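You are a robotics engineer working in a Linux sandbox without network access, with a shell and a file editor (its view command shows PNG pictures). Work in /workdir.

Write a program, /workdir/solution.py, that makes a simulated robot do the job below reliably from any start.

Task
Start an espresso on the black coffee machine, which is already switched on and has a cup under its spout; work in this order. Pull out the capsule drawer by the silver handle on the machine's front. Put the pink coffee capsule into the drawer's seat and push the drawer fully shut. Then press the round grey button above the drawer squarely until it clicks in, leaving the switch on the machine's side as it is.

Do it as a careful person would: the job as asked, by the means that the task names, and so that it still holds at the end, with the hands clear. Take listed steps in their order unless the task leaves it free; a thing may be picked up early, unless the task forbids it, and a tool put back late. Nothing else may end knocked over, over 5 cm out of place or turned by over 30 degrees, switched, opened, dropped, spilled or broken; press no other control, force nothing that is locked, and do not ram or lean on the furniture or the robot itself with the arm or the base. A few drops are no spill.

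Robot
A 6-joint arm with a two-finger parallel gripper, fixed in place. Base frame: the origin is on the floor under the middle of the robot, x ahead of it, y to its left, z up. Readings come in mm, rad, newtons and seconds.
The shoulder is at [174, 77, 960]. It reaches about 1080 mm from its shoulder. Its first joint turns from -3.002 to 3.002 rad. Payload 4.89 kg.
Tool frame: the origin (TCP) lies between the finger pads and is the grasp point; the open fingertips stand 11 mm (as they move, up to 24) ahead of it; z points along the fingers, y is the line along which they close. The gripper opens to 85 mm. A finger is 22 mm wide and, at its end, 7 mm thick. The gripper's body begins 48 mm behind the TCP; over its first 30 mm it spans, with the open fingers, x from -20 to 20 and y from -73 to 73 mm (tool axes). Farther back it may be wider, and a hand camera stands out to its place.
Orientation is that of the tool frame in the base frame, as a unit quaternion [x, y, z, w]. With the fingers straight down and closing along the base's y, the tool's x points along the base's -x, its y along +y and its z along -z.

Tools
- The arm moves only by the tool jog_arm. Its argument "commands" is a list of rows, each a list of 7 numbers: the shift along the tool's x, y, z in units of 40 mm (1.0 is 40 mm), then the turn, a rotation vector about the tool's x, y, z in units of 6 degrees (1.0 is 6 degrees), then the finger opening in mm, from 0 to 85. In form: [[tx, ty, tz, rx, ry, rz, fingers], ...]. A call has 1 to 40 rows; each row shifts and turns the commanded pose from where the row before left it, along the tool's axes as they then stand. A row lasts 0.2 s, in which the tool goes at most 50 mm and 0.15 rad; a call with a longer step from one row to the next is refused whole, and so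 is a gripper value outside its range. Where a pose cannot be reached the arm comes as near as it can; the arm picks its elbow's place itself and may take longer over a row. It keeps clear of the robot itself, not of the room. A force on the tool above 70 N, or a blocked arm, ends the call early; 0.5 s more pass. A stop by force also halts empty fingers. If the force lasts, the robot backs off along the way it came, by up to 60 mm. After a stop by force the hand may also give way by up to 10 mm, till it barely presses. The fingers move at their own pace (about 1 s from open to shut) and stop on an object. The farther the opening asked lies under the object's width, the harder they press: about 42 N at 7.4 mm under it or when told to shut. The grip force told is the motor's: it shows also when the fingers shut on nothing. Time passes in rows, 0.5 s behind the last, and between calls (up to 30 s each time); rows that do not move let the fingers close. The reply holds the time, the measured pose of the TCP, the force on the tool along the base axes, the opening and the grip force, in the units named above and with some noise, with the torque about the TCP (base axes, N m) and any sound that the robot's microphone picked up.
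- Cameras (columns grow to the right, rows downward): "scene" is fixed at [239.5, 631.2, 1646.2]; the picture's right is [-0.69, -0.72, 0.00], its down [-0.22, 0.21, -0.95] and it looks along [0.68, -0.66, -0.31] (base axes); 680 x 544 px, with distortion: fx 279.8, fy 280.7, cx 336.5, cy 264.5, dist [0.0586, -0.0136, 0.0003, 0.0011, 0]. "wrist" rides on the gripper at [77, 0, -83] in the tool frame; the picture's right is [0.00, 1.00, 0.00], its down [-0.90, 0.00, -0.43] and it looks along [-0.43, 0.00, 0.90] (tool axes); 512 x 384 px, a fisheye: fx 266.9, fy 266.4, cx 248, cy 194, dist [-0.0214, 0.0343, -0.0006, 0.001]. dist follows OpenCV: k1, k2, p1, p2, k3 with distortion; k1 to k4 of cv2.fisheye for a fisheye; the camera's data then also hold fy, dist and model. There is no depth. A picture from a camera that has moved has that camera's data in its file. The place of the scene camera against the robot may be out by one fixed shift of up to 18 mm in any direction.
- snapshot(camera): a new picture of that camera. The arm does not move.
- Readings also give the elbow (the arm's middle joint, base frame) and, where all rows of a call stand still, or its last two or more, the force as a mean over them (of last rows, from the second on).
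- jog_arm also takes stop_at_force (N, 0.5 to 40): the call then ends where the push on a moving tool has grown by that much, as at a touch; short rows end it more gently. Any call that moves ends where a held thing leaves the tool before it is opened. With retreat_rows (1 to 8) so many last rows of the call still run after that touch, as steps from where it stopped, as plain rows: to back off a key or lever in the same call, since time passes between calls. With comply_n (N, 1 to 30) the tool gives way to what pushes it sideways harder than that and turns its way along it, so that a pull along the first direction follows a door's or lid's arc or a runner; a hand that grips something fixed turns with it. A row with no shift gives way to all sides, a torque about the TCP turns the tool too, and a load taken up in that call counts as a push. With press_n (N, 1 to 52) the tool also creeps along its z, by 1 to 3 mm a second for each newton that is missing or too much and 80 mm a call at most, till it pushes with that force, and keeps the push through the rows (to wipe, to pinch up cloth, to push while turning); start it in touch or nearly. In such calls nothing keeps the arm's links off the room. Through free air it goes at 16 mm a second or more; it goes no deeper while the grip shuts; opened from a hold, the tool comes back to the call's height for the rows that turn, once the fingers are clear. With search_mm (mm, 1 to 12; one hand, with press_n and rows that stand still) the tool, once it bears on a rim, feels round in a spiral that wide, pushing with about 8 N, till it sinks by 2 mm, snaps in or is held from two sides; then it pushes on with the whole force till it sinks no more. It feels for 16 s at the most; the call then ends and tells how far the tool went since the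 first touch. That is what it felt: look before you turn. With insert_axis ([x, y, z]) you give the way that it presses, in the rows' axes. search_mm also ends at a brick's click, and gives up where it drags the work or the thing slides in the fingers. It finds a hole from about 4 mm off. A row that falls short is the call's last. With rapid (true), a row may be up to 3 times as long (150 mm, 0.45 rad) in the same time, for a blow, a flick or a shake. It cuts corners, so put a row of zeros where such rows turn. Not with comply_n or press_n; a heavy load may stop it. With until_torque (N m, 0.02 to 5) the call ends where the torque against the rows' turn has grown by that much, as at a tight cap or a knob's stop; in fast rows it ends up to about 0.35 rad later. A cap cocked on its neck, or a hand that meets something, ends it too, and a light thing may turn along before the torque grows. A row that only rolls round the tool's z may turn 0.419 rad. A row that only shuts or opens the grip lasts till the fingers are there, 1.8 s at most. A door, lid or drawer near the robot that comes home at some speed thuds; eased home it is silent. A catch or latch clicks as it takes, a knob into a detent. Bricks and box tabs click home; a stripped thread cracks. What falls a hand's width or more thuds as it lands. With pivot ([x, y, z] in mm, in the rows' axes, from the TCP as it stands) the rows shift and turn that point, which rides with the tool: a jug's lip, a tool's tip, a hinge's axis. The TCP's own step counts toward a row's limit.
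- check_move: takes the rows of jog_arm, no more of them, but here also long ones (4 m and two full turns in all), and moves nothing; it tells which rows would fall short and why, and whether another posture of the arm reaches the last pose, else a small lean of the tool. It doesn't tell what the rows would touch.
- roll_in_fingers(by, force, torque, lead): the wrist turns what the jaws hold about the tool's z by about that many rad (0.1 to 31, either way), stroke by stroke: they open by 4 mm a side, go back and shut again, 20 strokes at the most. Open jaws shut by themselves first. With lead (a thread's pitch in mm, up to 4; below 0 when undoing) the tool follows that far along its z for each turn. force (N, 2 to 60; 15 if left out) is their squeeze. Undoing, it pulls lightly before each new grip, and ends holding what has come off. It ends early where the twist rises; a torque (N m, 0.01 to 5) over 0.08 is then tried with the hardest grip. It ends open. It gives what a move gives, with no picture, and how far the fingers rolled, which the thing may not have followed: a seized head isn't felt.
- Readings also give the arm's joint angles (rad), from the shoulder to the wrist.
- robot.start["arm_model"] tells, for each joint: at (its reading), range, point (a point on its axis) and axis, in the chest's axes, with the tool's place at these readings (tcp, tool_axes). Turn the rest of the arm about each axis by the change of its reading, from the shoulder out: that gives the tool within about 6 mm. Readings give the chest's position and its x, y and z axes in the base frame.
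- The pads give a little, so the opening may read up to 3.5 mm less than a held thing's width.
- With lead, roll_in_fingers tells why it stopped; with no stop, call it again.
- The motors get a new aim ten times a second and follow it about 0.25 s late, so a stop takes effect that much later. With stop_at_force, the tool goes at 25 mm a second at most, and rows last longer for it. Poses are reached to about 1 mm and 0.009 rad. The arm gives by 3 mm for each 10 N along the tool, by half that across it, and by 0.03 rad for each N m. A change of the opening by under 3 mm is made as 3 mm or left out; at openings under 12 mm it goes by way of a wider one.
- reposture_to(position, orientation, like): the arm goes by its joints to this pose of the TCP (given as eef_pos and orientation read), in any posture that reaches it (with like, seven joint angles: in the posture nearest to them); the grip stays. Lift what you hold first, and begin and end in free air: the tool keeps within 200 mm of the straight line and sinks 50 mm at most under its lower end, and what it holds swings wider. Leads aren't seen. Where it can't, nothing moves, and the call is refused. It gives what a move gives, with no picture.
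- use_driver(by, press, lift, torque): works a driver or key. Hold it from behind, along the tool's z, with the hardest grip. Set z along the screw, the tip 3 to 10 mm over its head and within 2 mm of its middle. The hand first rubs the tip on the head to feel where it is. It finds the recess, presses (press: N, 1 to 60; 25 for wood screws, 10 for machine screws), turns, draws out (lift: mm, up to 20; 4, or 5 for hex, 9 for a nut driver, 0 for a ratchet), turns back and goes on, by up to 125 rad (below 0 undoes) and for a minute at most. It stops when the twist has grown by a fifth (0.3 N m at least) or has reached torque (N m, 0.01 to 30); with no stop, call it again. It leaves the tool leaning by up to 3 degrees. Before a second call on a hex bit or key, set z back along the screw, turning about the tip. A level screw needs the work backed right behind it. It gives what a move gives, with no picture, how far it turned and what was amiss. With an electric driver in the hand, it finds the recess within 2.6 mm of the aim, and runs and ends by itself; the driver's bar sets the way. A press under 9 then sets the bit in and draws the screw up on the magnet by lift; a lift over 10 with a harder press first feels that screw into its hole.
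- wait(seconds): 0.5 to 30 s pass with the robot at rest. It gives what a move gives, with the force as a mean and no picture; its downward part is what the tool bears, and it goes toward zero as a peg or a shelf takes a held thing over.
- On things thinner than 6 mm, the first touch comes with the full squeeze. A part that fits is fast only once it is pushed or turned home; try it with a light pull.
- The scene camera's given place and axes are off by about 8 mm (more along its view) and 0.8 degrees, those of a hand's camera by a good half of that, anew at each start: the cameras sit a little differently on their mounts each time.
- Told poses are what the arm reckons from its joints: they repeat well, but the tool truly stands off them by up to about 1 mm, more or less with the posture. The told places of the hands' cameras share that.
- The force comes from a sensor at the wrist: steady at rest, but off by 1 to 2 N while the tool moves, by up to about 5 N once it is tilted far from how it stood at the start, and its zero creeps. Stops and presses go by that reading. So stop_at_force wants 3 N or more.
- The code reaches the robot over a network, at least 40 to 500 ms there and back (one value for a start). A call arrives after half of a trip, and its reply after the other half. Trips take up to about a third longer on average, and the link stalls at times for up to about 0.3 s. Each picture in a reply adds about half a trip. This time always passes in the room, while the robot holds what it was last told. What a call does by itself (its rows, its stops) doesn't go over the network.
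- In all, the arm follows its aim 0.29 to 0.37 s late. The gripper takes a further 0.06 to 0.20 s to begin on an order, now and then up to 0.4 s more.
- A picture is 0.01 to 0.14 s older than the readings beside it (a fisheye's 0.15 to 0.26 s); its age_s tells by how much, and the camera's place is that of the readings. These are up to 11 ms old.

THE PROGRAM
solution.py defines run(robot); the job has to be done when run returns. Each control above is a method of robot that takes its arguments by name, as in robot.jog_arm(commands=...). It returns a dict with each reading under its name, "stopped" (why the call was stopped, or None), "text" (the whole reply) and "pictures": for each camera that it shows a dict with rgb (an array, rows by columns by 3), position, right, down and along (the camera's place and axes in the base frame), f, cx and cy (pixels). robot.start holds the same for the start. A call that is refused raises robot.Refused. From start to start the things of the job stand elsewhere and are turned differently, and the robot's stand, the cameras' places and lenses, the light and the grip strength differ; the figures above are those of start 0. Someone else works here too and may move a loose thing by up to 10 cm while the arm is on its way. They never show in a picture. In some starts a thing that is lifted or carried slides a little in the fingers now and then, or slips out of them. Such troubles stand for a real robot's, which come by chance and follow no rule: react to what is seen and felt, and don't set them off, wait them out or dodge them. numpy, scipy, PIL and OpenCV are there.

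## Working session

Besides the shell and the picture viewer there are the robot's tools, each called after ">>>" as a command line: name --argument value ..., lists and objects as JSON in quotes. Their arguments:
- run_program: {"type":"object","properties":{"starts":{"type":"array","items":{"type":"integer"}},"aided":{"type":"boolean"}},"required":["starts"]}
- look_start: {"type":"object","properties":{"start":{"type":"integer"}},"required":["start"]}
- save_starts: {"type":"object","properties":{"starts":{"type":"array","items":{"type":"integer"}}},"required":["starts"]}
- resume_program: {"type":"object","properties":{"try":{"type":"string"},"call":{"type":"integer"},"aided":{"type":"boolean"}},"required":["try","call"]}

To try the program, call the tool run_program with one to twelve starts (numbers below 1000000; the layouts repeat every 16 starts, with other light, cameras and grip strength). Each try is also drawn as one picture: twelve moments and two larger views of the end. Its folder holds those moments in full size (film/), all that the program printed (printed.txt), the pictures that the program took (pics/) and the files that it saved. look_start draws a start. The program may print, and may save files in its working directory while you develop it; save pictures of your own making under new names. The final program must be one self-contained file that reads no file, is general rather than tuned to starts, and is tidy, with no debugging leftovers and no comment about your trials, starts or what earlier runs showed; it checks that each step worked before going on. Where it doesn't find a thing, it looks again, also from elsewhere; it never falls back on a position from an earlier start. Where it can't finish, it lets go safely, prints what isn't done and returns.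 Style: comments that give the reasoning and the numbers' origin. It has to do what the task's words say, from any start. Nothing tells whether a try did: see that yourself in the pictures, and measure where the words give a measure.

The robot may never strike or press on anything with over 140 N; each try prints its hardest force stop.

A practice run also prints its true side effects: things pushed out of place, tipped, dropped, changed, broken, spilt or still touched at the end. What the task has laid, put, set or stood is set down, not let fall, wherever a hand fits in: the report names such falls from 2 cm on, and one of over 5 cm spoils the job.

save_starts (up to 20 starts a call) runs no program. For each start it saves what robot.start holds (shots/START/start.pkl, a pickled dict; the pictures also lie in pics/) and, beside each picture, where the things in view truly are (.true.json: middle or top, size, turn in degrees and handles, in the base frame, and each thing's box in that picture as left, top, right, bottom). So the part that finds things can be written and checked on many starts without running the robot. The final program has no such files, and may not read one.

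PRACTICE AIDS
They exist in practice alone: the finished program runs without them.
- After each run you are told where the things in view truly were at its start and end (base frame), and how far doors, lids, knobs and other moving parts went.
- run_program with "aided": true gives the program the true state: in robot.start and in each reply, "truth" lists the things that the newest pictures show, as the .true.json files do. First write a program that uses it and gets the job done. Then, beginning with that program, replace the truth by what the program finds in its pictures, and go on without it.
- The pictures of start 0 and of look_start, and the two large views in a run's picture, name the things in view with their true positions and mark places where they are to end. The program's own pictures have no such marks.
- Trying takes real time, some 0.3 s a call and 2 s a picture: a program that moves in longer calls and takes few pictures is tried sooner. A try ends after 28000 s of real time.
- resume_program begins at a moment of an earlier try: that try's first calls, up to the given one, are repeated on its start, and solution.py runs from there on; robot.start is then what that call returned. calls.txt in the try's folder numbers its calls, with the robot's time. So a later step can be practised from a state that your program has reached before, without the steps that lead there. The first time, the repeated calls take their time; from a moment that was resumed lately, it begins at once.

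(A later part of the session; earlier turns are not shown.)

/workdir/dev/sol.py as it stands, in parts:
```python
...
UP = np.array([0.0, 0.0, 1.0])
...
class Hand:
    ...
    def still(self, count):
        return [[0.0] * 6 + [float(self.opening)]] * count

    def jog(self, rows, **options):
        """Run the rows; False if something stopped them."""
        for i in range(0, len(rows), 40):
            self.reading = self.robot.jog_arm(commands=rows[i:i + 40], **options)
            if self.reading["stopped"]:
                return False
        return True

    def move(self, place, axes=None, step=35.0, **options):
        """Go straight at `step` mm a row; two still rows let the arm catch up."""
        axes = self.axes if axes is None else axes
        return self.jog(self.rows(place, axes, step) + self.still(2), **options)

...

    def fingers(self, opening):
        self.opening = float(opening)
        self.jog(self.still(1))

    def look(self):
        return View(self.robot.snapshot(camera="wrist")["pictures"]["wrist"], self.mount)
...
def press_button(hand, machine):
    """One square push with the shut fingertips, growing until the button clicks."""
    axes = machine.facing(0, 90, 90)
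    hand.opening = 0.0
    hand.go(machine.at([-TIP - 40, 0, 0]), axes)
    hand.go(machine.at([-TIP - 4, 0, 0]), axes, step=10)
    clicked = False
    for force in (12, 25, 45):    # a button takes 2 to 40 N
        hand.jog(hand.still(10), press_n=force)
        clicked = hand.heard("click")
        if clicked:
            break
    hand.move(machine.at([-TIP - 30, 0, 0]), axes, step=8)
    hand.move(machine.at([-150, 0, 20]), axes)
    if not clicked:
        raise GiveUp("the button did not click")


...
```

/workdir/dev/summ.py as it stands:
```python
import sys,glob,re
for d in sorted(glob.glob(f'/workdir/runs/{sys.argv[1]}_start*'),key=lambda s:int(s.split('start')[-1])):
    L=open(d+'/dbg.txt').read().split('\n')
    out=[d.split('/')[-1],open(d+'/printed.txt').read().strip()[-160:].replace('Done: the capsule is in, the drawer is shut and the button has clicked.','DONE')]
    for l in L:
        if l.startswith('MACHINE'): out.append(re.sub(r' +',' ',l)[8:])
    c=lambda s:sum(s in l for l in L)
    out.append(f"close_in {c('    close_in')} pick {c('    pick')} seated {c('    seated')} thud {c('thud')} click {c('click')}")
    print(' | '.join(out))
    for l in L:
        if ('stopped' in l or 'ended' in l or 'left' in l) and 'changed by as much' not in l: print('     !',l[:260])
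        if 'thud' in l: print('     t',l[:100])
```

```bash
cd /workdir && python3 dev/summ.py 009; cat dev/wrap.py; cat dev/show.sh; ls; ls runs 2>/dev/null | head -50
```

```text
009_start0 | DONE | [ 783. -154.5 1186. ] -0.32 8 [2.4 0.4 4.8] [ 0.5 0.7 -0.5] | close_in 1 pick 1 seated 1 thud 0 click 1
009_start4 | DONE | [ 783.4 -54.6 1184.1] -0.41 8 [1. 0.7 5.6] [-0.6 0.4 0.7] | close_in 1 pick 1 seated 1 thud 1 click 1
     t 61 132.3 slide_drawer<shut_drawer {'stop_at_force': 10} [769.5, -73.9, 1126.4] F [-3.7, -2.6, -2.1] 
009_start5 | DONE | [ 683.1 -54.7 1185.1] -0.17 8 [ 1.7 2.9 -3.6] [-0.1 -0. 0.3] | close_in 1 pick 1 seated 1 thud 0 click 1
009_start6 | DONE | [ 733.3 -105.1 1185.3] -0.35 8 [ 2.1 -2. 7.4] [0. 0.2 0.1] | close_in 1 pick 1 seated 1 thud 0 click 1
009_start7 | DONE | [ 593.3 515.8 1184.6] 44.47 7 [1.5 1.8 5.2] [-0.3 0.1 -0.1] | close_in 1 pick 1 seated 1 thud 1 click 1
     t 64 118.0 slide_drawer<shut_drawer {'stop_at_force': 10} [596.7, 493.1, 1126.7] F [-3.8, 0.9, 0.2] w 
009_start8 | DONE | [ 783.4 -54.7 1184.5] -0.17 8 [ 3.1 -2. 8. ] [-0. 1.1 0.1] | close_in 1 pick 1 seated 1 thud 0 click 1
009_start9 | DONE | [ 733.3 -105.1 1183.6] -0.17 8 [ 1.3 2.7 -5.3] [ 0. -0.1 -0.2] | close_in 1 pick 1 seated 1 thud 0 click 1
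009_start10 | DONE | [ 733. -55.2 1185.8] -0.19 8 [ 1.2 -1.8 -5.9] [-0.4 0.4 -0.1] | close_in 3 pick 3 seated 1 thud 0 click 1
009_start12 | DONE | [ 733.6 -54.9 1182.9] -0.53 8 [-4.9 5.1 -1.9] [-0.4 0.7 0.2] | close_in 1 pick 1 seated 1 thud 0 click 1
009_start13 | DONE | [ 733.6 -106.1 1185.8] -0.55 8 [ 4. 3.1 -5.4] [-0.1 -0.1 0.8] | close_in 1 pick 1 seated 1 thud 0 click 1
009_start14 | DONE | [ 733. -105.8 1185.3] -0.46 8 [-1.3 -4.5 0.4] [-0.6 0.4 0.2] | close_in 1 pick 1 seated 1 thud 0 click 1
009_start15 | DONE | [ 733.1 -103.7 1183. ] -0.11 8 [-0.3 1.4 0.8] [-0.3 -0.1 -0.2] | close_in 1 pick 1 seated 1 thud 0 click 1


# ---- development logging
import pickle as _pk, sys as _sys, traceback as _tb
_LOG=[]; _TXT=open('dbg.txt','w')
def _say(*a):
    print(*a,file=_TXT); _TXT.flush()
np.set_printoptions(precision=1,suppress=True,linewidth=200)
def _where():
    f=_sys._getframe(2); n=[]
    while f and f.f_code.co_name not in ('run',):
        if f.f_code.co_name not in('jog','move','go','w','look','fingers','call'): n.append(f.f_code.co_name)
        f=f.f_back
    return '<'.join(n[:2])
class _Proxy:
    def __init__(s,r): s.r=r; s.start=r.start; s.Refused=r.Refused; s.last=r.start; s.n=0
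    def __getattr__(s,k):
        def call(**kw):
            r=getattr(s.r,k)(**kw); s.n+=1
            T=r.get('truth') or []
            cap=[(t['centre'],t['tilt']) for t in T if t['name']=='coffee capsule'][:1]
            dr=[t['now'] for t in T if t['name'] in('capsule drawer','brew button')]
            if k=='snapshot':
                p=dict(r['pictures'][kw['camera']]); p.update(tcp=np.array(s.last['eef_pos']),R=Rot.from_quat(s.last['orientation']).as_matrix(),truth=r.get('truth'),name=str(s.n),where=_where())
                _LOG.append(p); _say(s.n,'PIC',_where(),cap,dr)
            elif 'eef_pos' in r:
                s.last=r
                h=[l for l in r['text'].split('\n') if l.startswith('heard')]
                _say(s.n,r['time_s'],_where(),{a:b for a,b in kw.items() if a!='commands'} or '',r['eef_pos'],'F',r['ft_force'],'w',r['gripper_width'],r['grip_force'],h or '',(r['stopped'] or '')[:110],cap,dr)
            return r
        return call
def _trace(name):
    f=globals()[name]
    def w(*a,**k):
        r=f(*a,**k)
        if name=='measure_machine': _say('MACHINE',a[1].origin,round(a[1].yaw,2),len(a[1].sightings),a[0].mount[:3],np.degrees(a[0].mount[3:]))
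        elif name=='close_in': _say('   ',name,r and r[0])
        else: _say('   ',name,str(r)[:200])
        return r
    globals()[name]=w
for _n in ('measure_machine','fit_resting','close_in','still_there','held_capsule','seated','pick','slide_drawer','grasp_headings'):
    if _n in globals(): _trace(_n)
_run=run
def run(robot):
    try: _run(_Proxy(robot))
    finally: _pk.dump(_LOG,open('log.pkl','wb'))
# usage: show.sh run pattern_from pattern_to
sed 's/stopped in row/STOP/; s/the force on the tool changed by as much[^[]*//; s/np.float64//g; s/array//g; s/<load_capsule//; s/Capsule//; s/\(misfit=([0-9]\.[0-9][0-9]\)[0-9]*/\1/; s/  */ /g; s/\.0\([],]\)/\1/g' /workdir/runs/$1/dbg.txt | grep -v grasp_headings | awk "/$2/{f=1} f{print} f&&/$3/{exit}" | cut -c1-${4:-190}
dev
pics
runs
shots
solution.py
start0
tab.py
002_start1
003_start0
004_start0
005_start0
006_start1
006_start11
006_start2
006_start3
006_start5
006_start7
007_start0
008_start2
009_start0
009_start10
009_start12
009_start13
009_start14
009_start15
009_start4
009_start5
009_start6
009_start7
009_start8
009_start9
```

```bash
cd /workdir && sed -n 340,362p dev/sol.py; bash dev/show.sh 009_start10 spot_capsule NOTHING 230; cat runs/009_start10/printed.txt; ls runs/009_start10
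```

```text
        The mount is off by some 4 mm and 0.007 rad; views with the hand rolled
        and leaning different ways tell that from the machine's place.
        """
        view = hand.look()
        found = button_and_lamp(view)
        if found is None:
            return False
        sightings = self.sightings + [(view, found[0])]

        def errors(x):
            spots = x[:3] + Rot.from_euler("z", x[3], degrees=True).apply([BUTTON_SPOT, LAMP_SPOT])
            misses = [(v.project(spots, x[4:]) - pixels).ravel() for v, pixels in sightings]
            return np.r_[np.concatenate(misses) / 0.4, x[4:7] / 4.0, x[7:] / 0.007]

        fit = least_squares(errors, np.r_[self.origin, self.yaw, hand.mount], loss="soft_l1",
                            f_scale=2.0, x_scale=[1.0] * 7 + [0.005] * 3)
        if np.abs(fit.fun[:-6]).max() * 0.4 > 3.0:    # 3 pixels off: not the same two spots
            return False
        self.origin, self.yaw, hand.mount = fit.x[:3], fit.x[3], fit.x[4:]
        self.sightings = sightings
        return True

27 64.8 travel<spot_capsule [632.8, -74.3, 1225.6] F [-1.1, 0.1, 0] w 84.7 0.0 [([780, -352, 1040], 0)] [110, -0]
28 PIC spot_capsule [([780, -352, 1040], 0)] [110, -0]
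 fit_resting (lid=([ 782. , -355.3, 1053.6]), axis=([0., 0., 1.]), misfit=(0.28))
30 68.1 travel<close_in [672.4, -245.4, 1190.1] F [-0.9, 0.3, 0] w 84.7 0.0 [([780, -352, 1040], 0)] [110, -0]
31 70.5 travel<close_in [734.6, -382.4, 1149.2] F [-0.3, 0.6, -0.1] w 84.7 0.1 [([780, -352, 1040], 0)] [110, -0]
32 PIC close_in [([780, -352, 1040], 0)] [110, -0]
34 73.2 travel<close_in [765, -324.4, 1148.4] F [-1, 0.1, -0.2] w 84.7 0.0 [([780, -352, 1040], 0)] [110, -0]
35 PIC close_in [([780, -352, 1040], 0)] [110, -0]
 fit_resting (lid=([ 778.8, -352.5, 1057.5]), axis=([0., 0., 1.]), misfit=(0.66))
 close_in (lid=([ 778.8, -352.5, 1057.5]), axis=([0., 0., 1.]), misfit=(0.66))
37 76.0 pick [778, -352.5, 1117.2] F [-0.7, 0.5, 0.2] w 62.1 0.0 [([852, -410, 1040], 0)] [110, -0]
38 77.8 pick [779, -351.9, 1094.3] F [-0.8, 0.2, -0.2] w 62.1 0.1 [([855, -412, 1040], 0)] [110, -0]
39 PIC still_there<pick [([855, -412, 1040], 0)] [110, -0]
 still_there None
40 79.9 pick [779, -352, 1117.2] F [-1, 0.2, -0.6] w 62.1 0.1 [([855, -412, 1040], 0)] [110, -0]
 pick None
42 82.0 travel<close_in [731.5, -380.5, 1152.6] F [-0.7, 0.6, -0.3] w 62.1 0.1 [([855, -412, 1040], 0)] [110, -0]
43 PIC close_in [([855, -412, 1040], 0)] [110, -0]
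45 84.7 travel<close_in [760.9, -320.7, 1152.6] F [-0.7, -0.2, -0.1] w 62.1 0.0 [([855, -412, 1040], 0)] [110, -0]
46 PIC close_in [([855, -412, 1040], 0)] [110, -0]
 fit_resting (lid=([ 855.5, -413. , 1055.6]), axis=([0., 0., 1.]), misfit=(0.49))
 fit_resting (lid=([ 856.8, -414. , 1054.7]), axis=([0., 0., 1.]), misfit=(0.45))
48 87.7 travel<close_in [810.2, -439.4, 1148.9] F [-0.6, 0.5, -0.3] w 62.1 0.1 [([855, -412, 1040], 0)] [110, -0]
49 PIC close_in [([855, -412, 1040], 0)] [110, -0]
51 90.3 travel<close_in [839, -383.1, 1150.9] F [-0.8, 0.2, -0.1] w 62.1 0.0 [([855, -412, 1040], 0)] [110, -0]
52 PIC close_in [([855, -412, 1040], 0)] [110, -0]
 fit_resting (lid=([ 853.9, -412.1, 1057.7]), axis=([0., 0., 1.]), misfit=(0.62))
 close_in (lid=([ 853.9, -412.1, 1057.7]), axis=([0., 0., 1.]), misfit=(0.62))
54 93.1 pick [854, -412, 1116.8] F [-0.5, 0.7, -0.3] w 62.1 0.1 [([855, -412, 1040], 0)] [110, -0]
55 94.9 pick [854, -412.1, 1093.8] F [-0.7, 0.6, 0] w 62.1 0.1 [([855, -412, 1040], 0)] [110, -0]
56 PIC still_there<pick [([855, -412, 1040], 0)] [110, -0]
 still_there (lid=([ 853.3, -411.1, 1058. ]), axis=([0., 0., 1.]), misfit=(0.29))
57 98.2 pick {'stop_at_force': 4} [853.7, -412, 1059.7] F [0, 0.6, -0.4] w 62.1 0.1 [([855, -412, 1040], 0)] [110, -0]
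58 PIC still_there<pick [([855, -412, 1040], 0)] [110, -0]
 still_there (lid=([ 853.3, -411.1, 1056.9]), axis=([0., 0., 1.]), misfit=(0.27))
59 104.7 pick [853.7, -412, 1059.8] F [-0.4, 0.3, 0] w 43.2 3.9 [([855, -412, 1041], 0)] [110, -0]
60 106.3 pick [853.7, -412, 1059.7] F [-0.6, 0.2, -0.1] w 61.5 0.0 [([855, -412, 1040], 0)] [110, -0]
61 108.8 pick [853.5, -412, 1117.9] F [-0.4, 0.6, -0.1] w 61.5 0.0 [([855, -412, 1040], 0)] [110, -0]
 pick None
63 111.1 travel<close_in [807.3, -438.7, 1153] F [-0.6, 0.5, -0.4] w 61.5 0.1 [([855, -412, 1040], 0)] [110, -0]
64 PIC close_in [([855, -412, 1040], 0)] [110, -0]
66 113.7 travel<close_in [836.2, -380.6, 1152.1] F [-0.5, 0.1, -0.2] w 61.5 0.0 [([855, -412, 1040], 0)] [110, -0]
67 PIC close_in [([855, -412, 1040], 0)] [110, -0]
 fit_resting (lid=([ 853.5, -412.6, 1057.7]), axis=([0., 0., 1.]), misfit=(0.62))
 close_in (lid=([ 853.5, -412.6, 1057.7]), axis=([0., 0., 1.]), misfit=(0.62))
69 116.5 pick [853.5, -412.9, 1117.9] F [-0.6, 0.5, 0] w 61.5 0.0 [([855, -412, 1040], 0)] [110, -0]
70 118.5 pick [853.2, -412, 1093.6] F [-0.5, 0.4, 0.6] w 61.5 0.1 [([855, -412, 1040], 0)] [110, -0]
71 PIC still_there<pick [([855, -412, 1040], 0)] [110, -0]
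 still_there (lid=([ 852.4, -411.7, 1058.2]), axis=([0., 0., 1.]), misfit=(0.35))
72 121.7 pick {'stop_at_force': 4} [853.7, -412.8, 1060] F [-0.6, 0.1, 0.1] w 61.5 0.1 [([855, -412, 1040], 0)] [110, -0]
73 PIC still_there<pick [([855, -412, 1040], 0)] [110, -0]
 still_there (lid=([ 852.8, -412.3, 1056.7]), axis=([0., 0., 1.]), misfit=(0.38))
74 124.4 pick [853.6, -412.7, 1060.2] F [-0.9, 0.2, 0.1] w 45.5 20.0 [([854, -413, 1041], 0)] [110, -0]
75 127.0 pick [853.5, -412.8, 1117.3] F [-0.6, 0.7, -0.5] w 45.5 20.0 [([854, -413, 1098], 0)] [110, -0]
 pick 25
76 130.9 travel<set_in_seat [671.5, -245.9, 1190.4] F [-0.8, -0.1, 0] w 45.5 20.0 [([673, -246, 1171], 0)] [110, -0]
77 134.2 travel<set_in_seat [692.2, -75.2, 1190.6] F [-1.3, -0.1, 0.2] w 45.5 20.0 [([693, -75, 1171], 0)] [110, -0]
78 PIC held_capsule<set_in_seat [([693, -75, 1171], 0)] [110, -0]
 held_capsule (lid=([ 692.1, -75. , 1185.3]), axis=([-0.1, -0. , 1. ]), misfit=(0.65))
79 137.8 set_in_seat {'stop_at_force': 4} [694.6, -75.1, 1150.1] F [-1, 0.1, 0.5] w 45.5 19.7 [([695, -75, 1131], 0)] [110, -0]
80 141.8 set_in_seat {'stop_at_force': 3} [694.5, -75.1, 1140] F [-0.5, 0.2, 0.6] w 45.5 19.4 STOP 15: [([695, -75, 1121], 0)] [110, -0]
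81 143.3 set_in_seat [694.5, -75.2, 1139.9] F [-0.8, 0.1, 0.4] w 54.8 0.1 [([695, -75, 1120], 0)] [110, -0]
82 146.1 set_in_seat [684.4, -75.1, 1194.6] F [-0.9, 0.3, -0.4] w 54.8 0.1 [([695, -75, 1120], 0)] [110, -0]
83 147.9 seated [688.6, -99.6, 1205.7] F [-0.6, 0.2, -0.1] w 54.8 0.1 [([695, -75, 1120], 0)] [110, -0]
84 PIC seated [([695, -75, 1120], 0)] [110, -0]
85 150.2 seated [688.9, -51.1, 1205.5] F [-0.5, -0.2, -0.2] w 54.8 0.1 [([695, -75, 1120], 0)] [110, -0]
86 PIC seated [([695, -75, 1120], 0)] [110, -0]
 fit_resting (lid=([ 693.4, -74.9, 1138.9]), axis=([0., 0., 1.]), misfit=(0.76))
 seated True
87 153.8 shut_drawer [563.4, -73.9, 1225.6] F [-1.9, -0.1, 0] w 54.8 0.1 [([695, -75, 1120], 0)] [110, -0]
88 156.8 take_handle<shut_drawer [565.2, -75.4, 1139.5] F [-3.8, -0.9, 0.1] w 36.0 0.0 [([695, -75, 1120], 0)] [110, -0]
89 160.0 take_handle<shut_drawer {'stop_at_force': 6} [609.8, -74.5, 1128] F [-4.2, -0.7, -0.2] w 36.0 0.1 [([695, -75, 1120], 0)] [110, -0]
90 161.8 take_handle<shut_drawer [609.7, -74.5, 1128.2] F [-3.6, -0.7, 1.4] w 9.6 20.7 [([695, -75, 1120], 0)] [110, -0]
91 163.7 take_handle<shut_drawer {'comply_n': 3} [609.7, -74.5, 1128.2] F [-3.8, -1, 1.4] w 9.6 20.5 [([695, -75, 1120], 0)] [110, -0]
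92 168.0 slide_drawer<shut_drawer {'comply_n': 4} [712.7, -74.6, 1128.1] F [-6.3, 0.4, -0.3] w 9.6 21.2 [([799, -75, 1120], 0)] [6.7, -0]
93 171.6 slide_drawer<shut_drawer {'stop_at_force': 10} [719.4, -74.5, 1128.2] F [-4.2, 0.3, 0.1] w 9.6 20.6 STOP 14: [([805, -75, 1120], 0)] [-0, -0]
 slide_drawer -0.22753503884776857
94 173.4 leave_handle<shut_drawer [719.4, -74.5, 1128.2] F [-4, -0.6, 0.1] w 36.0 0.0 [([805, -75, 1120], 0)] [0, -0]
95 175.2 leave_handle<shut_drawer [676.5, -74.4, 1139.5] F [-3.7, -0.8, 0.5] w 36.0 0.0 [([805, -75, 1120], 0)] [0, -0]
96 177.1 press_button [668.7, -54.9, 1186.1] F [-4.6, -1.1, -0.4] w 0.0 16.6 [([805, -75, 1120], 0)] [0, -0]
97 179.3 press_button [705.5, -55.5, 1185.3] F [-5.1, -1.2, -0.2] w 0.0 16.6 [([805, -75, 1120], 0)] [0, -0]
98 182.3 press_button {'press_n': 12} [712.1, -55.1, 1185.3] F [-8.7, -1.4, -0.1] w 0.0 10.8 ['heard: click'] [([805, -75, 1120], 0)] [0, 3.1]
99 184.7 press_button [680.4, -55, 1186.2] F [-4.6, -0.9, -0.2] w 0.0 16.4 [([805, -75, 1120], 0)] [0, -0]
100 186.7 press_button [583.5, -54.8, 1204.6] F [-4.5, -0.9, 0.2] w 0.0 16.2 [([805, -75, 1120], 0)] [0, -0]
Done: the capsule is in, the drawer is shut and the button has clicked.
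calls.txt
dbg.txt
film
film.png
log.pkl
pics
printed.txt
solution.py
```

```bash
cd /workdir && for d in runs/009_*; do echo $d; grep -E "press_n" -B1 $d/dbg.txt | cut -c1-200; done; tail -5 runs/009_start10/calls.txt
```

```text
runs/009_start0
65 126.6 press_button  [755.8, -154.3, 1186.3] F [-2.7, -3.9, -0.3] w 0.0 33.7   [([855.0, -174.0, 1120.0], 0)] [0.0, -0.0]
66 129.4 press_button {'press_n': 12} [763.0, -154.3, 1186.0] F [-10.7, -4.1, -0.2] w 0.0 31.9 ['heard: click']  [([855.0, -174.0, 1120.0], 0)] [0.0, 4.0]
runs/009_start10
97 179.3 press_button  [705.5, -55.5, 1185.3] F [-5.1, -1.2, -0.2] w 0.0 16.6   [([805.0, -75.0, 1120.0], 0)] [0.0, -0.0]
98 182.3 press_button {'press_n': 12} [712.1, -55.1, 1185.3] F [-8.7, -1.4, -0.1] w 0.0 10.8 ['heard: click']  [([805.0, -75.0, 1120.0], 0)] [0.0, 3.1]
runs/009_start12
65 117.1 press_button  [706.1, -54.4, 1182.5] F [1.9, -0.4, 2.9] w 0.0 32.8   [([806.0, -75.0, 1120.0], 0)] [0.0, -0.0]
66 119.8 press_button {'press_n': 12} [714.5, -54.8, 1182.5] F [-12.6, -1.2, 3.2] w 0.0 30.8 ['heard: click']  [([806.0, -75.0, 1120.0], 0)] [0.0, 4.0]
runs/009_start13
65 120.5 press_button  [706.2, -105.5, 1186.4] F [-1.7, 1.1, 0.2] w 0.0 33.2   [([806.0, -125.0, 1120.0], 0)] [0.0, -0.0]
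66 123.3 press_button {'press_n': 12} [713.7, -106.1, 1186.5] F [-10.4, 2.6, 0.6] w 0.0 30.9 ['heard: click']  [([806.0, -125.0, 1120.0], 0)] [0.0, 4.0]
runs/009_start14
65 117.7 press_button  [705.4, -105.4, 1185.2] F [-4.9, 4.8, 4.2] w 0.0 20.0   [([804.0, -125.0, 1120.0], 0)] [0.0, -0.0]
66 120.4 press_button {'press_n': 12} [713.1, -105.4, 1185.2] F [-7.5, 4.9, 5.0] w 0.0 14.7 ['heard: click']  [([804.0, -125.0, 1120.0], 0)] [0.0, 4.0]
runs/009_start15
65 144.9 press_button  [704.7, -103.4, 1183.4] F [1.1, 1.2, -3.0] w 0.0 32.8   [([807.0, -125.0, 1120.0], 0)] [0.0, -0.0]
66 148.0 press_button {'press_n': 12} [713.1, -103.3, 1183.4] F [-10.7, 0.9, -3.1] w 0.0 31.0 ['heard: click']  [([807.0, -125.0, 1120.0], 0)] [0.0, 4.0]
runs/009_start4
65 139.8 press_button  [755.0, -54.2, 1183.8] F [-1.4, -1.6, -3.0] w 0.0 22.9   [([855.0, -75.0, 1120.0], 0)] [0.0, -0.0]
66 142.8 press_button {'press_n': 12} [763.5, -54.2, 1184.0] F [-13.1, -2.5, -2.8] w 0.0 18.3 ['heard: click']  [([855.0, -75.0, 1120.0], 0)] [0.0, 4.0]
runs/009_start5
65 132.1 press_button  [655.0, -55.0, 1185.1] F [4.0, 0.2, 1.5] w 0.0 30.7   [([754.0, -75.0, 1120.0], 0)] [0.0, -0.0]
66 135.0 press_button {'press_n': 12} [663.6, -54.9, 1185.0] F [-14.0, -0.5, 0.8] w 0.0 28.3 ['heard: click']  [([754.0, -75.0, 1120.0], 0)] [0.0, 4.0]
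runs/009_start6
65 126.2 press_button  [706.1, -105.2, 1185.6] F [-0.7, 1.6, -0.6] w 0.0 35.5   [([804.0, -124.0, 1120.0], 0)] [0.0, -0.0]
66 129.1 press_button {'press_n': 12} [713.1, -104.7, 1185.4] F [-11.4, 2.7, -0.4] w 0.0 33.4 ['heard: click']  [([804.0, -124.0, 1120.0], 0)] [0.0, 4.0]
runs/009_start7
68 124.6 press_button  [573.4, 496.2, 1184.2] F [-3.6, 1.8, 0.0] w 0.0 26.6   [([657.0, 552.0, 1120.0], 0)] [0.0, -0.0]
69 127.3 press_button {'press_n': 12} [579.0, 500.9, 1184.3] F [-10.4, -4.8, 0.8] w 0.0 23.1 ['heard: click']  [([657.0, 552.0, 1120.0], 0)] [0.0, 4.0]
runs/009_start8
65 127.0 press_button  [756.3, -55.1, 1184.3] F [-0.3, 5.0, -0.8] w 0.0 21.3   [([857.0, -75.0, 1120.0], 0)] [0.0, -0.0]
66 129.9 press_button {'press_n': 12} [763.4, -55.0, 1184.5] F [-10.7, 4.2, -0.9] w 0.0 16.3 ['heard: click']  [([857.0, -75.0, 1120.0], 0)] [0.0, 4.0]
runs/009_start9
65 148.3 press_button  [705.7, -104.9, 1183.5] F [0.2, 1.3, -3.5] w 0.0 24.2   [([806.0, -126.0, 1120.0], 0)] [0.0, -0.0]
66 151.4 press_button {'press_n': 12} [713.4, -104.9, 1183.5] F [-12.3, 1.5, -2.9] w 0.0 20.0 ['heard: click']  [([806.0, -126.0, 1120.0], 0)] [0.0, 4.0]
96 177.1 s jog_arm
97 179.3 s jog_arm
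98 182.3 s jog_arm
99 184.7 s jog_arm
100 186.7 s jog_arm
```

```bash
cd /workdir && for d in runs/009_*; do echo $d; grep -E " pick \[" $d/dbg.txt | grep -E " w 4[0-9]" | cut -c1-150; grep held_capsule $d/dbg.txt | grep -v PIC| cut -c1-150; done
```

```text
runs/009_start0
    held_capsule Capsule(lid=array([ 746.4, -173.4, 1185.4]), axis=array([-0.,  0.,  1.]), misfit=np.float64(0.7841658589850168))
runs/009_start10
    held_capsule Capsule(lid=array([ 692.1,  -75. , 1185.3]), axis=array([-0.1, -0. ,  1. ]), misfit=np.float64(0.6507744002612289))
runs/009_start12
    held_capsule Capsule(lid=array([ 693.3,  -74.6, 1183.8]), axis=array([-0.,  0.,  1.]), misfit=np.float64(0.7780656795939013))
runs/009_start13
    held_capsule Capsule(lid=array([ 694.6, -125.5, 1186.3]), axis=array([-0.1,  0. ,  1. ]), misfit=np.float64(0.7360310341921852))
runs/009_start14
    held_capsule Capsule(lid=array([ 693.4, -125.7, 1184.4]), axis=array([-0.1,  0. ,  1. ]), misfit=np.float64(0.7362743242053083))
runs/009_start15
    held_capsule Capsule(lid=array([ 694.8, -123.2, 1182.6]), axis=array([-0.,  0.,  1.]), misfit=np.float64(0.7791764622525713))
runs/009_start4
    held_capsule Capsule(lid=array([ 745.9,  -73.7, 1183.7]), axis=array([-0.,  0.,  1.]), misfit=np.float64(0.8419975422995429))
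runs/009_start5
    held_capsule Capsule(lid=array([ 646.2,  -73.8, 1183.2]), axis=array([-0.,  0.,  1.]), misfit=np.float64(0.8474348082216848))
runs/009_start6
    held_capsule Capsule(lid=array([ 694.5, -124.8, 1186.3]), axis=array([-0.,  0.,  1.]), misfit=np.float64(0.8491854068087901))
runs/009_start7
    held_capsule Capsule(lid=array([ 579.6,  474.8, 1184.1]), axis=array([-0., -0.,  1.]), misfit=np.float64(0.7757394528619123))
runs/009_start8
    held_capsule Capsule(lid=array([ 743.5,  -74.5, 1183.5]), axis=array([-0.1,  0. ,  1. ]), misfit=np.float64(0.91811990231762))
runs/009_start9
    held_capsule Capsule(lid=array([ 694.6, -124.6, 1183.5]), axis=array([-0.,  0.,  1.]), misfit=np.float64(0.9095202215127626))
```

```bash
cd /workdir && python3 - <<'E'
s=open('dev/sol.py').read()
s=s.replace('''    def fingers(self, opening):
        self.opening = float(opening)
        self.jog(self.still(1))
''','''    def fingers(self, opening):
        """The first row lasts till the fingers are there; the grip settles in the next two."""
        self.opening = float(opening)
        self.jog(self.still(3))
''')
s=s.replace('''    clicked = False
    for force in (12, 25, 45):    # a button takes 2 to 40 N
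        hand.jog(hand.still(10), press_n=force)
''','''    zero = -np.dot(hand.reading["ft_force"], machine.inward)    # the tilted sensor is off by up to 5 N
    clicked = False
    for force in (15, 28, 43):    # a button takes 2 to 40 N
        hand.jog(hand.still(10), press_n=float(np.clip(force + zero, 5, 52)))
''')
s=s.replace('''    hand.move(standing + 8 * UP, axes, step=5, stop_at_force=4) and \\
        hand.move(standing - 5 * UP, axes, step=1, stop_at_force=3)
''','''    if hand.move(standing + 8 * UP, axes, step=5, stop_at_force=4):
        hand.move(standing - 5 * UP, axes, step=1, stop_at_force=3)
''')
open('dev/sol.py','w').write(s)
E
cat dev/sol.py dev/wrap.py > solution.py; python3 -c "import ast;ast.parse(open('solution.py').read())"
```

```text
(no output)
```

>>> run_program --starts '[16,17,18,19,20,21,22,23,24,25,26,27]' --aided true

```text
start 16: the program ran to its end; ended at 147 s after 68 calls; force stops 0; side effects: none; picture: runs/010_start16/film.png
truly, at the start (base frame, mm): capsule drawer middle [847.0, -175.0, 1118.0], slid to 0.0 (shut 0.0, open 110.0); coffee capsule middle [817.0, -456.0, 1040.0], turned -157.0 degrees; capsule seat top [854.0, -175.0, 1105.0], turned -90.0 degrees; brew button middle [787.0, -155.0, 1185.0], slid to -0.0 (shut 0.0, open 4.0)
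truly, at the end (base frame, mm): capsule drawer middle [847.0, -175.0, 1118.0], slid to 0.0 (shut 0.0, open 110.0); coffee capsule middle [855.0, -175.0, 1120.0], turned -127.0 degrees; capsule seat top [854.0, -175.0, 1105.0], turned -90.0 degrees; brew button middle [787.0, -155.0, 1185.0], slid to -0.0 (shut 0.0, open 4.0); espresso cup middle [845.0, -186.0, 1008.0], turned -90.0 degrees; coffee capsule middle [806.0, -350.0, 1040.0], turned -90.0 degrees; coffee machine switch middle [940.0, -92.0, 1070.0], turned to 70.0 degrees (shut 0.0, open 70.0); coffee capsule middle [866.0, -350.0, 1040.0], turned -90.0 degrees; roll of interfacing tape middle [674.0, 30.0, 867.0], turned -90.0 degrees; coffee capsule middle [924.0, -370.0, 1040.0], turned -90.0 degrees; pack of insoles middle [995.0, 99.0, 1209.0], turned -88.0 degrees; sugar box middle [994.0, -380.0, 1067.0], turned -100.0 degrees
truly, parts that move: capsule drawer slides from 0 (shut) to 110 (open) mm: 0 at the start, 0 to 110 on the way, 0 at the end; brew button slides from 0 (shut) to 4 (open) mm: -0 at the start, -0 to 4 on the way, -0 at the end; coffee machine switch turns from 0 (shut) to 70 (open) degrees: 70 at the start, 70 to 70 on the way, 70 at the end
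Done: the capsule is in, the drawer is shut and the button has clicked.

start 17: the program ran to its end; ended at 138 s after 68 calls; force stops 0; side effects: none; picture: runs/010_start17/film.png
truly, at the start (base frame, mm): capsule drawer middle [847.0, -125.0, 1118.0], slid to 0.0 (shut 0.0, open 110.0); coffee capsule middle [809.0, -403.0, 1040.0], turned -163.0 degrees; brew button middle [787.0, -105.0, 1185.0], slid to -0.0 (shut 0.0, open 4.0)
truly, at the end (base frame, mm): capsule drawer middle [847.0, -125.0, 1118.0], slid to 0.0 (shut 0.0, open 110.0); coffee capsule middle [854.0, -124.0, 1120.0], turned -136.0 degrees; brew button middle [787.0, -105.0, 1185.0], slid to -0.0 (shut 0.0, open 4.0); espresso cup middle [845.0, -136.0, 1008.0], turned -90.0 degrees; coffee capsule middle [796.0, -300.0, 1040.0], turned -90.0 degrees; coffee capsule middle [856.0, -300.0, 1040.0], turned -90.0 degrees; coffee machine switch middle [940.0, -42.0, 1070.0], turned to 70.0 degrees (shut 0.0, open 70.0); roll of interfacing tape middle [674.0, 80.0, 867.0], turned -90.0 degrees; coffee capsule middle [914.0, -320.0, 1040.0], turned -90.0 degrees; sugar box middle [984.0, -330.0, 1067.0], turned -100.0 degrees; pack of insoles middle [995.0, 149.0, 1209.0], turned -88.0 degrees
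truly, parts that move: capsule drawer slides from 0 (shut) to 110 (open) mm: 0 at the start, 0 to 110 on the way, 0 at the end; brew button slides from 0 (shut) to 4 (open) mm: -0 at the start, -0 to 4 on the way, -0 at the end; coffee machine switch turns from 0 (shut) to 70 (open) degrees: 70 at the start, 70 to 70 on the way, 70 at the end
Done: the capsule is in, the drawer is shut and the button has clicked.

start 18: the program ran to its end; ended at 134 s after 68 calls; force stops 0; side effects: none; picture: runs/010_start18/film.png
truly, at the start (base frame, mm): capsule drawer middle [797.0, -125.0, 1118.0], slid to 0.0 (shut 0.0, open 110.0); coffee capsule middle [758.0, -464.0, 1040.0], turned -76.0 degrees; capsule seat top [804.0, -125.0, 1105.0], turned -90.0 degrees; brew button middle [737.0, -105.0, 1185.0], slid to -0.0 (shut 0.0, open 4.0); fitting room curtain middle [361.0, -636.0, 1135.0], its own corners [[1119.0, -622.0, 22.0], [-404.0, -707.0, 23.0], [-340.0, -635.0, 2250.0], [1065.0, -635.0, 2250.0]], 3% lying open
truly, at the end (base frame, mm): capsule drawer middle [797.0, -125.0, 1118.0], slid to 0.0 (shut 0.0, open 110.0); coffee capsule middle [805.0, -125.0, 1120.0], turned -42.0 degrees; brew button middle [737.0, -105.0, 1185.0], slid to -0.0 (shut 0.0, open 4.0); espresso cup middle [795.0, -136.0, 1008.0], turned -90.0 degrees; coffee capsule middle [754.0, -300.0, 1040.0], turned -90.0 degrees; coffee machine switch middle [890.0, -42.0, 1070.0], turned to 70.0 degrees (shut 0.0, open 70.0); coffee capsule middle [814.0, -300.0, 1040.0], turned -90.0 degrees; roll of interfacing tape middle [624.0, 80.0, 867.0], turned -90.0 degrees; coffee capsule middle [872.0, -320.0, 1040.0], turned -90.0 degrees; pack of insoles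 middle [945.0, 149.0, 1209.0], turned -88.0 degrees; sugar box middle [942.0, -330.0, 1067.0], turned -100.0 degrees
truly, parts that move: capsule drawer slides from 0 (shut) to 110 (open) mm: 0 at the start, 0 to 110 on the way, 0 at the end; brew button slides from 0 (shut) to 4 (open) mm: -0 at the start, -0 to 4 on the way, -0 at the end; coffee machine switch turns from 0 (shut) to 70 (open) degrees: 70 at the start, 70 to 70 on the way, 70 at the end
Done: the capsule is in, the drawer is shut and the button has clicked.

start 19: the program ran to its end; ended at 137 s after 68 calls; force stops 0; side effects: none; picture: runs/010_start19/film.png
truly, at the start (base frame, mm): capsule drawer middle [797.0, -75.0, 1118.0], slid to 0.0 (shut 0.0, open 110.0); coffee capsule middle [770.0, -322.0, 1040.0], turned 18.0 degrees; capsule seat top [804.0, -75.0, 1105.0], turned -90.0 degrees; brew button middle [737.0, -55.0, 1185.0], slid to -0.0 (shut 0.0, open 4.0); fitting room curtain middle [361.0, -586.0, 1135.0], its own corners [[1119.0, -572.0, 22.0], [-404.0, -657.0, 23.0], [-340.0, -585.0, 2250.0], [1065.0, -585.0, 2250.0]], 3% lying open
truly, at the end (base frame, mm): capsule drawer middle [797.0, -75.0, 1118.0], slid to 0.0 (shut 0.0, open 110.0); coffee capsule middle [804.0, -76.0, 1120.0], turned 70.0 degrees; capsule seat top [804.0, -75.0, 1105.0], turned -90.0 degrees; brew button middle [737.0, -55.0, 1185.0], slid to -0.0 (shut 0.0, open 4.0); espresso cup middle [795.0, -86.0, 1008.0], turned -90.0 degrees; coffee capsule middle [758.0, -250.0, 1040.0], turned -90.0 degrees; coffee machine switch middle [890.0, 8.0, 1070.0], turned to 70.0 degrees (shut 0.0, open 70.0); coffee capsule middle [818.0, -250.0, 1040.0], turned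 -90.0 degrees; roll of interfacing tape middle [624.0, 130.0, 867.0], turned -90.0 degrees; coffee capsule middle [876.0, -270.0, 1040.0], turned -90.0 degrees; pack of insoles middle [945.0, 199.0, 1209.0], turned -88.0 degrees; sugar box middle [946.0, -280.0, 1067.0], turned -100.0 degrees
truly, parts that move: capsule drawer slides from 0 (shut) to 110 (open) mm: 0 at the start, 0 to 110 on the way, 0 at the end; brew button slides from 0 (shut) to 4 (open) mm: -0 at the start, -0 to 4 on the way, -0 at the end; coffee machine switch turns from 0 (shut) to 70 (open) degrees: 70 at the start, 70 to 70 on the way, 70 at the end
Done: the capsule is in, the drawer is shut and the button has clicked.

start 20: the program ran to its end; ended at 146 s after 85 calls; force stops 0; side effects: none; picture: runs/010_start20/film.png
truly, at the start (base frame, mm): capsule drawer middle [847.0, -75.0, 1118.0], slid to 0.0 (shut 0.0, open 110.0); coffee capsule middle [810.0, -382.0, 1040.0], turned 88.0 degrees; capsule seat top [854.0, -75.0, 1105.0], turned -90.0 degrees; brew button middle [787.0, -55.0, 1185.0], slid to -0.0 (shut 0.0, open 4.0); fitting room curtain middle [411.0, -586.0, 1135.0], its own corners [[1169.0, -572.0, 22.0], [-354.0, -657.0, 23.0], [-290.0, -585.0, 2250.0], [1115.0, -585.0, 2250.0]], 3% lying open
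truly, at the end (base frame, mm): capsule drawer middle [847.0, -75.0, 1118.0], slid to 0.0 (shut 0.0, open 110.0); coffee capsule middle [855.0, -75.0, 1120.0], turned 105.0 degrees; brew button middle [787.0, -55.0, 1185.0], slid to -0.0 (shut 0.0, open 4.0); espresso cup middle [845.0, -86.0, 1008.0], turned -90.0 degrees; coffee capsule middle [810.0, -250.0, 1040.0], turned -90.0 degrees; coffee machine switch middle [940.0, 8.0, 1070.0], turned to 70.0 degrees (shut 0.0, open 70.0); coffee capsule middle [870.0, -250.0, 1040.0], turned -90.0 degrees; roll of interfacing tape middle [674.0, 130.0, 867.0], turned -90.0 degrees; coffee capsule middle [928.0, -270.0, 1040.0], turned -90.0 degrees; pack of insoles middle [995.0, 199.0, 1209.0], turned -88.0 degrees
truly, parts that move: capsule drawer slides from 0 (shut) to 110 (open) mm: 0 at the start, 0 to 110 on the way, 0 at the end; brew button slides from 0 (shut) to 4 (open) mm: -0 at the start, -0 to 4 on the way, -0 at the end; coffee machine switch turns from 0 (shut) to 70 (open) degrees: 70 at the start, 70 to 70 on the way, 70 at the end
Done: the capsule is in, the drawer is shut and the button has clicked.

start 21: the program ran to its end; ended at 149 s after 68 calls; force stops 0; side effects: none; picture: runs/010_start21/film.png
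truly, at the start (base frame, mm): capsule drawer middle [747.0, -75.0, 1118.0], slid to 0.0 (shut 0.0, open 110.0); coffee capsule middle [727.0, -420.0, 1040.0], turned -74.0 degrees; brew button middle [687.0, -55.0, 1185.0], slid to -0.0 (shut 0.0, open 4.0); fitting room curtain middle [311.0, -586.0, 1135.0], its own corners [[1069.0, -572.0, 22.0], [-454.0, -657.0, 23.0], [-390.0, -585.0, 2250.0], [1015.0, -585.0, 2250.0]], 3% lying open
truly, at the end (base frame, mm): capsule drawer middle [747.0, -75.0, 1118.0], slid to 0.0 (shut 0.0, open 110.0); coffee capsule middle [755.0, -75.0, 1120.0], turned -37.0 degrees; brew button middle [687.0, -55.0, 1185.0], slid to -0.0 (shut 0.0, open 4.0); espresso cup middle [745.0, -86.0, 1008.0], turned -90.0 degrees; coffee capsule middle [704.0, -250.0, 1040.0], turned -90.0 degrees; coffee machine switch middle [840.0, 8.0, 1070.0], turned to 70.0 degrees (shut 0.0, open 70.0); coffee capsule middle [764.0, -250.0, 1040.0], turned -90.0 degrees; roll of interfacing tape middle [574.0, 130.0, 867.0], turned -90.0 degrees; coffee capsule middle [822.0, -270.0, 1040.0], turned -90.0 degrees; pack of insoles middle [895.0, 199.0, 1209.0], turned -88.0 degrees; sugar box middle [892.0, -280.0, 1067.0], turned -100.0 degrees
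truly, parts that move: capsule drawer slides from 0 (shut) to 110 (open) mm: 0 at the start, 0 to 110 on the way, 0 at the end; brew button slides from 0 (shut) to 4 (open) mm: -0 at the start, -0 to 4 on the way, -0 at the end; coffee machine switch turns from 0 (shut) to 70 (open) degrees: 70 at the start, 70 to 70 on the way, 70 at the end
Done: the capsule is in, the drawer is shut and the button has clicked.

start 22: the program ran to its end; ended at 103 s after 59 calls; force stops 0; side effects: none; picture: runs/010_start22/film.png
truly, at the start (base frame, mm): capsule drawer middle [797.0, -125.0, 1118.0], slid to 0.0 (shut 0.0, open 110.0); coffee capsule middle [772.0, -451.0, 1040.0], turned -110.0 degrees; capsule seat top [804.0, -125.0, 1105.0], turned -90.0 degrees; brew button middle [737.0, -105.0, 1185.0], slid to -0.0 (shut 0.0, open 4.0)
truly, at the end (base frame, mm): capsule drawer middle [687.0, -125.0, 1118.0], slid to 110.0 (shut 0.0, open 110.0); coffee capsule middle [782.0, -442.0, 1042.0], turned -155.0 degrees; brew button middle [737.0, -105.0, 1185.0], slid to -0.0 (shut 0.0, open 4.0); coffee capsule middle [751.0, -300.0, 1040.0], turned -90.0 degrees; coffee capsule middle [811.0, -300.0, 1040.0], turned -90.0 degrees; coffee capsule middle [869.0, -320.0, 1040.0], turned -90.0 degrees; sweetener box middle [939.0, -408.0, 1073.0], turned -100.0 degrees; sweets box middle [939.0, -486.0, 1067.0], turned -100.0 degrees; sugar box middle [939.0, -330.0, 1067.0], turned -100.0 degrees; espresso cup middle [795.0, -136.0, 1008.0], turned -90.0 degrees; coffee machine switch middle [890.0, -42.0, 1070.0], turned to 70.0 degrees (shut 0.0, open 70.0); pack of shoelaces middle [1000.0, -285.0, 1532.0], turned -94.0 degrees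; pack of shoelaces middle [1026.0, -285.0, 1532.0], turned -92.0 degrees; water tank middle [1010.0, -125.0, 967.0], turned -90.0 degrees
truly, parts that move: capsule drawer slides from 0 (shut) to 110 (open) mm: 0 at the start, 0 to 110 on the way, 110 at the end; brew button slides from 0 (shut) to 4 (open) mm: -0 at the start, -0 to -0 on the way, -0 at the end; coffee machine switch turns from 0 (shut) to 70 (open) degrees: 70 at the start, 70 to 70 on the way, 70 at the end
Stopped: the capsule has fallen over. Not done: put the capsule in its seat, shut the drawer, press the button.

start 23: the program ran to its end; ended at 138 s after 71 calls; force stops 0; side effects: none; picture: runs/010_start23/film.png
truly, at the start (base frame, mm): capsule drawer middle [652.0, 546.0, 1118.0], slid to 0.0 (shut 0.0, open 110.0); coffee capsule middle [793.0, 345.0, 1040.0], turned 111.0 degrees; brew button middle [595.0, 518.0, 1185.0], slid to -0.0 (shut 0.0, open 4.0)
truly, at the end (base frame, mm): capsule drawer middle [652.0, 546.0, 1118.0], slid to 0.0 (shut 0.0, open 110.0); coffee capsule middle [658.0, 553.0, 1120.0], turned 118.0 degrees; brew button middle [595.0, 518.0, 1185.0], slid to -0.0 (shut 0.0, open 4.0); coffee capsule middle [723.0, 370.0, 1040.0], turned -45.0 degrees; espresso cup middle [658.0, 537.0, 1008.0], turned -45.0 degrees; coffee capsule middle [766.0, 413.0, 1040.0], turned -45.0 degrees; coffee machine switch middle [659.0, 671.0, 1070.0], turned to 70.0 degrees (shut 0.0, open 70.0); coffee capsule middle [821.0, 439.0, 1040.0], turned -45.0 degrees; sugar box middle [877.0, 482.0, 1067.0], turned -55.0 degrees; pack of insoles middle [563.0, 845.0, 1209.0], turned -43.0 degrees
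truly, parts that move: capsule drawer slides from 0 (shut) to 110 (open) mm: 0 at the start, 0 to 110 on the way, 0 at the end; brew button slides from 0 (shut) to 4 (open) mm: -0 at the start, -0 to 4 on the way, -0 at the end; coffee machine switch turns from 0 (shut) to 70 (open) degrees: 70 at the start, 70 to 70 on the way, 70 at the end
Done: the capsule is in, the drawer is shut and the button has clicked.

start 24: the program ran to its end; ended at 136 s after 68 calls; force stops 0; side effects: none; picture: runs/010_start24/film.png
truly, at the start (base frame, mm): capsule drawer middle [847.0, -75.0, 1118.0], slid to 0.0 (shut 0.0, open 110.0); coffee capsule middle [820.0, -325.0, 1040.0], turned 156.0 degrees; capsule seat top [854.0, -75.0, 1105.0], turned -90.0 degrees; brew button middle [787.0, -55.0, 1185.0], slid to -0.0 (shut 0.0, open 4.0)
truly, at the end (base frame, mm): capsule drawer middle [847.0, -75.0, 1118.0], slid to 0.0 (shut 0.0, open 110.0); coffee capsule middle [854.0, -75.0, 1120.0], turned 179.0 degrees; brew button middle [787.0, -55.0, 1185.0], slid to -0.0 (shut 0.0, open 4.0); espresso cup middle [845.0, -86.0, 1008.0], turned -90.0 degrees; coffee capsule middle [797.0, -250.0, 1040.0], turned -90.0 degrees; coffee capsule middle [857.0, -250.0, 1040.0], turned -90.0 degrees; coffee machine switch middle [940.0, 8.0, 1070.0], turned to 70.0 degrees (shut 0.0, open 70.0); roll of interfacing tape middle [674.0, 130.0, 867.0], turned -90.0 degrees; coffee capsule middle [915.0, -270.0, 1040.0], turned -90.0 degrees; sugar box middle [985.0, -280.0, 1067.0], turned -100.0 degrees; pack of insoles middle [995.0, 199.0, 1209.0], turned -88.0 degrees
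truly, parts that move: capsule drawer slides from 0 (shut) to 110 (open) mm: 0 at the start, 0 to 110 on the way, 0 at the end; brew button slides from 0 (shut) to 4 (open) mm: -0 at the start, -0 to 4 on the way, -0 at the end; coffee machine switch turns from 0 (shut) to 70 (open) degrees: 70 at the start, 70 to 70 on the way, 70 at the end
Done: the capsule is in, the drawer is shut and the button has clicked.

start 25: the program ran to its end; ended at 236 s after 150 calls; force stops 0; side effects: none; picture: runs/010_start25/film.png
truly, at the start (base frame, mm): coffee capsule middle [756.0, -485.0, 1040.0], turned 3.0 degrees; brew button middle [737.0, -105.0, 1185.0], slid to -0.0 (shut 0.0, open 4.0)
truly, at the end (base frame, mm): coffee capsule middle [756.0, -485.0, 1040.0], turned 2.0 degrees; coffee capsule middle [747.0, -300.0, 1040.0], turned -90.0 degrees; coffee capsule middle [807.0, -300.0, 1040.0], turned -90.0 degrees; sweets box middle [935.0, -486.0, 1067.0], turned -100.0 degrees; sweetener box middle [935.0, -408.0, 1073.0], turned -100.0 degrees; coffee capsule middle [865.0, -320.0, 1040.0], turned -90.0 degrees; sugar box middle [935.0, -330.0, 1067.0], turned -100.0 degrees; fitting room curtain middle [361.0, -636.0, 1135.0], its own corners [[1119.0, -622.0, 22.0], [-404.0, -707.0, 23.0], [-340.0, -635.0, 2250.0], [1065.0, -635.0, 2250.0]], 3% lying open
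truly, parts that move: brew button slides from 0 (shut) to 4 (open) mm: -0 at the start, -0 to -0 on the way, -0 at the end; capsule drawer slides from 0 (shut) to 110 (open) mm: 0 at the start, 0 to 110 on the way, 110 at the end; coffee machine switch turns from 0 (shut) to 70 (open) degrees: 70 at the start, 70 to 70 on the way, 70 at the end
Stopped: the capsule could not be put into the seat. Not done: put the capsule in its seat, shut the drawer, press the button.

start 26: the program ran to its end; ended at 130 s after 68 calls; force stops 0; side effects: none; picture: runs/010_start26/film.png
truly, at the start (base frame, mm): capsule drawer middle [797.0, -75.0, 1118.0], slid to 0.0 (shut 0.0, open 110.0); coffee capsule middle [780.0, -352.0, 1040.0], turned 41.0 degrees; brew button middle [737.0, -55.0, 1185.0], slid to -0.0 (shut 0.0, open 4.0)
truly, at the end (base frame, mm): capsule drawer middle [797.0, -75.0, 1118.0], slid to 0.0 (shut 0.0, open 110.0); coffee capsule middle [806.0, -75.0, 1120.0], turned 68.0 degrees; capsule seat top [804.0, -75.0, 1105.0], turned -90.0 degrees; brew button middle [737.0, -55.0, 1185.0], slid to -0.0 (shut 0.0, open 4.0); espresso cup middle [795.0, -86.0, 1008.0], turned -90.0 degrees; coffee capsule middle [759.0, -250.0, 1040.0], turned -90.0 degrees; coffee machine switch middle [890.0, 8.0, 1070.0], turned to 70.0 degrees (shut 0.0, open 70.0); coffee capsule middle [819.0, -250.0, 1040.0], turned -90.0 degrees; roll of interfacing tape middle [624.0, 130.0, 867.0], turned -90.0 degrees; coffee capsule middle [877.0, -270.0, 1040.0], turned -90.0 degrees; pack of insoles middle [945.0, 199.0, 1209.0], turned -88.0 degrees; sugar box middle [947.0, -280.0, 1067.0], turned -100.0 degrees
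truly, parts that move: capsule drawer slides from 0 (shut) to 110 (open) mm: 0 at the start, 0 to 110 on the way, 0 at the end; brew button slides from 0 (shut) to 4 (open) mm: -0 at the start, -0 to 4 on the way, -0 at the end; coffee machine switch turns from 0 (shut) to 70 (open) degrees: 70 at the start, 70 to 70 on the way, 70 at the end
Done: the capsule is in, the drawer is shut and the button has clicked.

start 27: the program ran to its end; ended at 131 s after 68 calls; force stops 0; side effects: none; picture: runs/010_start27/film.png
truly, at the start (base frame, mm): capsule drawer middle [847.0, -175.0, 1118.0], slid to 0.0 (shut 0.0, open 110.0); coffee capsule middle [795.0, -520.0, 1040.0], turned 51.0 degrees; brew button middle [787.0, -155.0, 1185.0], slid to -0.0 (shut 0.0, open 4.0)
truly, at the end (base frame, mm): capsule drawer middle [847.0, -175.0, 1118.0], slid to 0.0 (shut 0.0, open 110.0); coffee capsule middle [857.0, -174.0, 1120.0], turned 86.0 degrees; brew button middle [787.0, -155.0, 1185.0], slid to -0.0 (shut 0.0, open 4.0); espresso cup middle [845.0, -186.0, 1008.0], turned -90.0 degrees; coffee capsule middle [782.0, -350.0, 1040.0], turned -90.0 degrees; coffee capsule middle [842.0, -350.0, 1040.0], turned -90.0 degrees; coffee machine switch middle [940.0, -92.0, 1070.0], turned to 70.0 degrees (shut 0.0, open 70.0); coffee capsule middle [900.0, -370.0, 1040.0], turned -90.0 degrees; roll of interfacing tape middle [674.0, 30.0, 867.0], turned -90.0 degrees; sugar box middle [970.0, -380.0, 1067.0], turned -100.0 degrees; pack of insoles middle [995.0, 99.0, 1209.0], turned -88.0 degrees
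truly, parts that move: capsule drawer slides from 0 (shut) to 110 (open) mm: 0 at the start, 0 to 110 on the way, 0 at the end; brew button slides from 0 (shut) to 4 (open) mm: -0 at the start, -0 to 4 on the way, -0 at the end; coffee machine switch turns from 0 (shut) to 70 (open) degrees: 70 at the start, 70 to 70 on the way, 70 at the end
Done: the capsule is in, the drawer is shut and the button has clicked.
```

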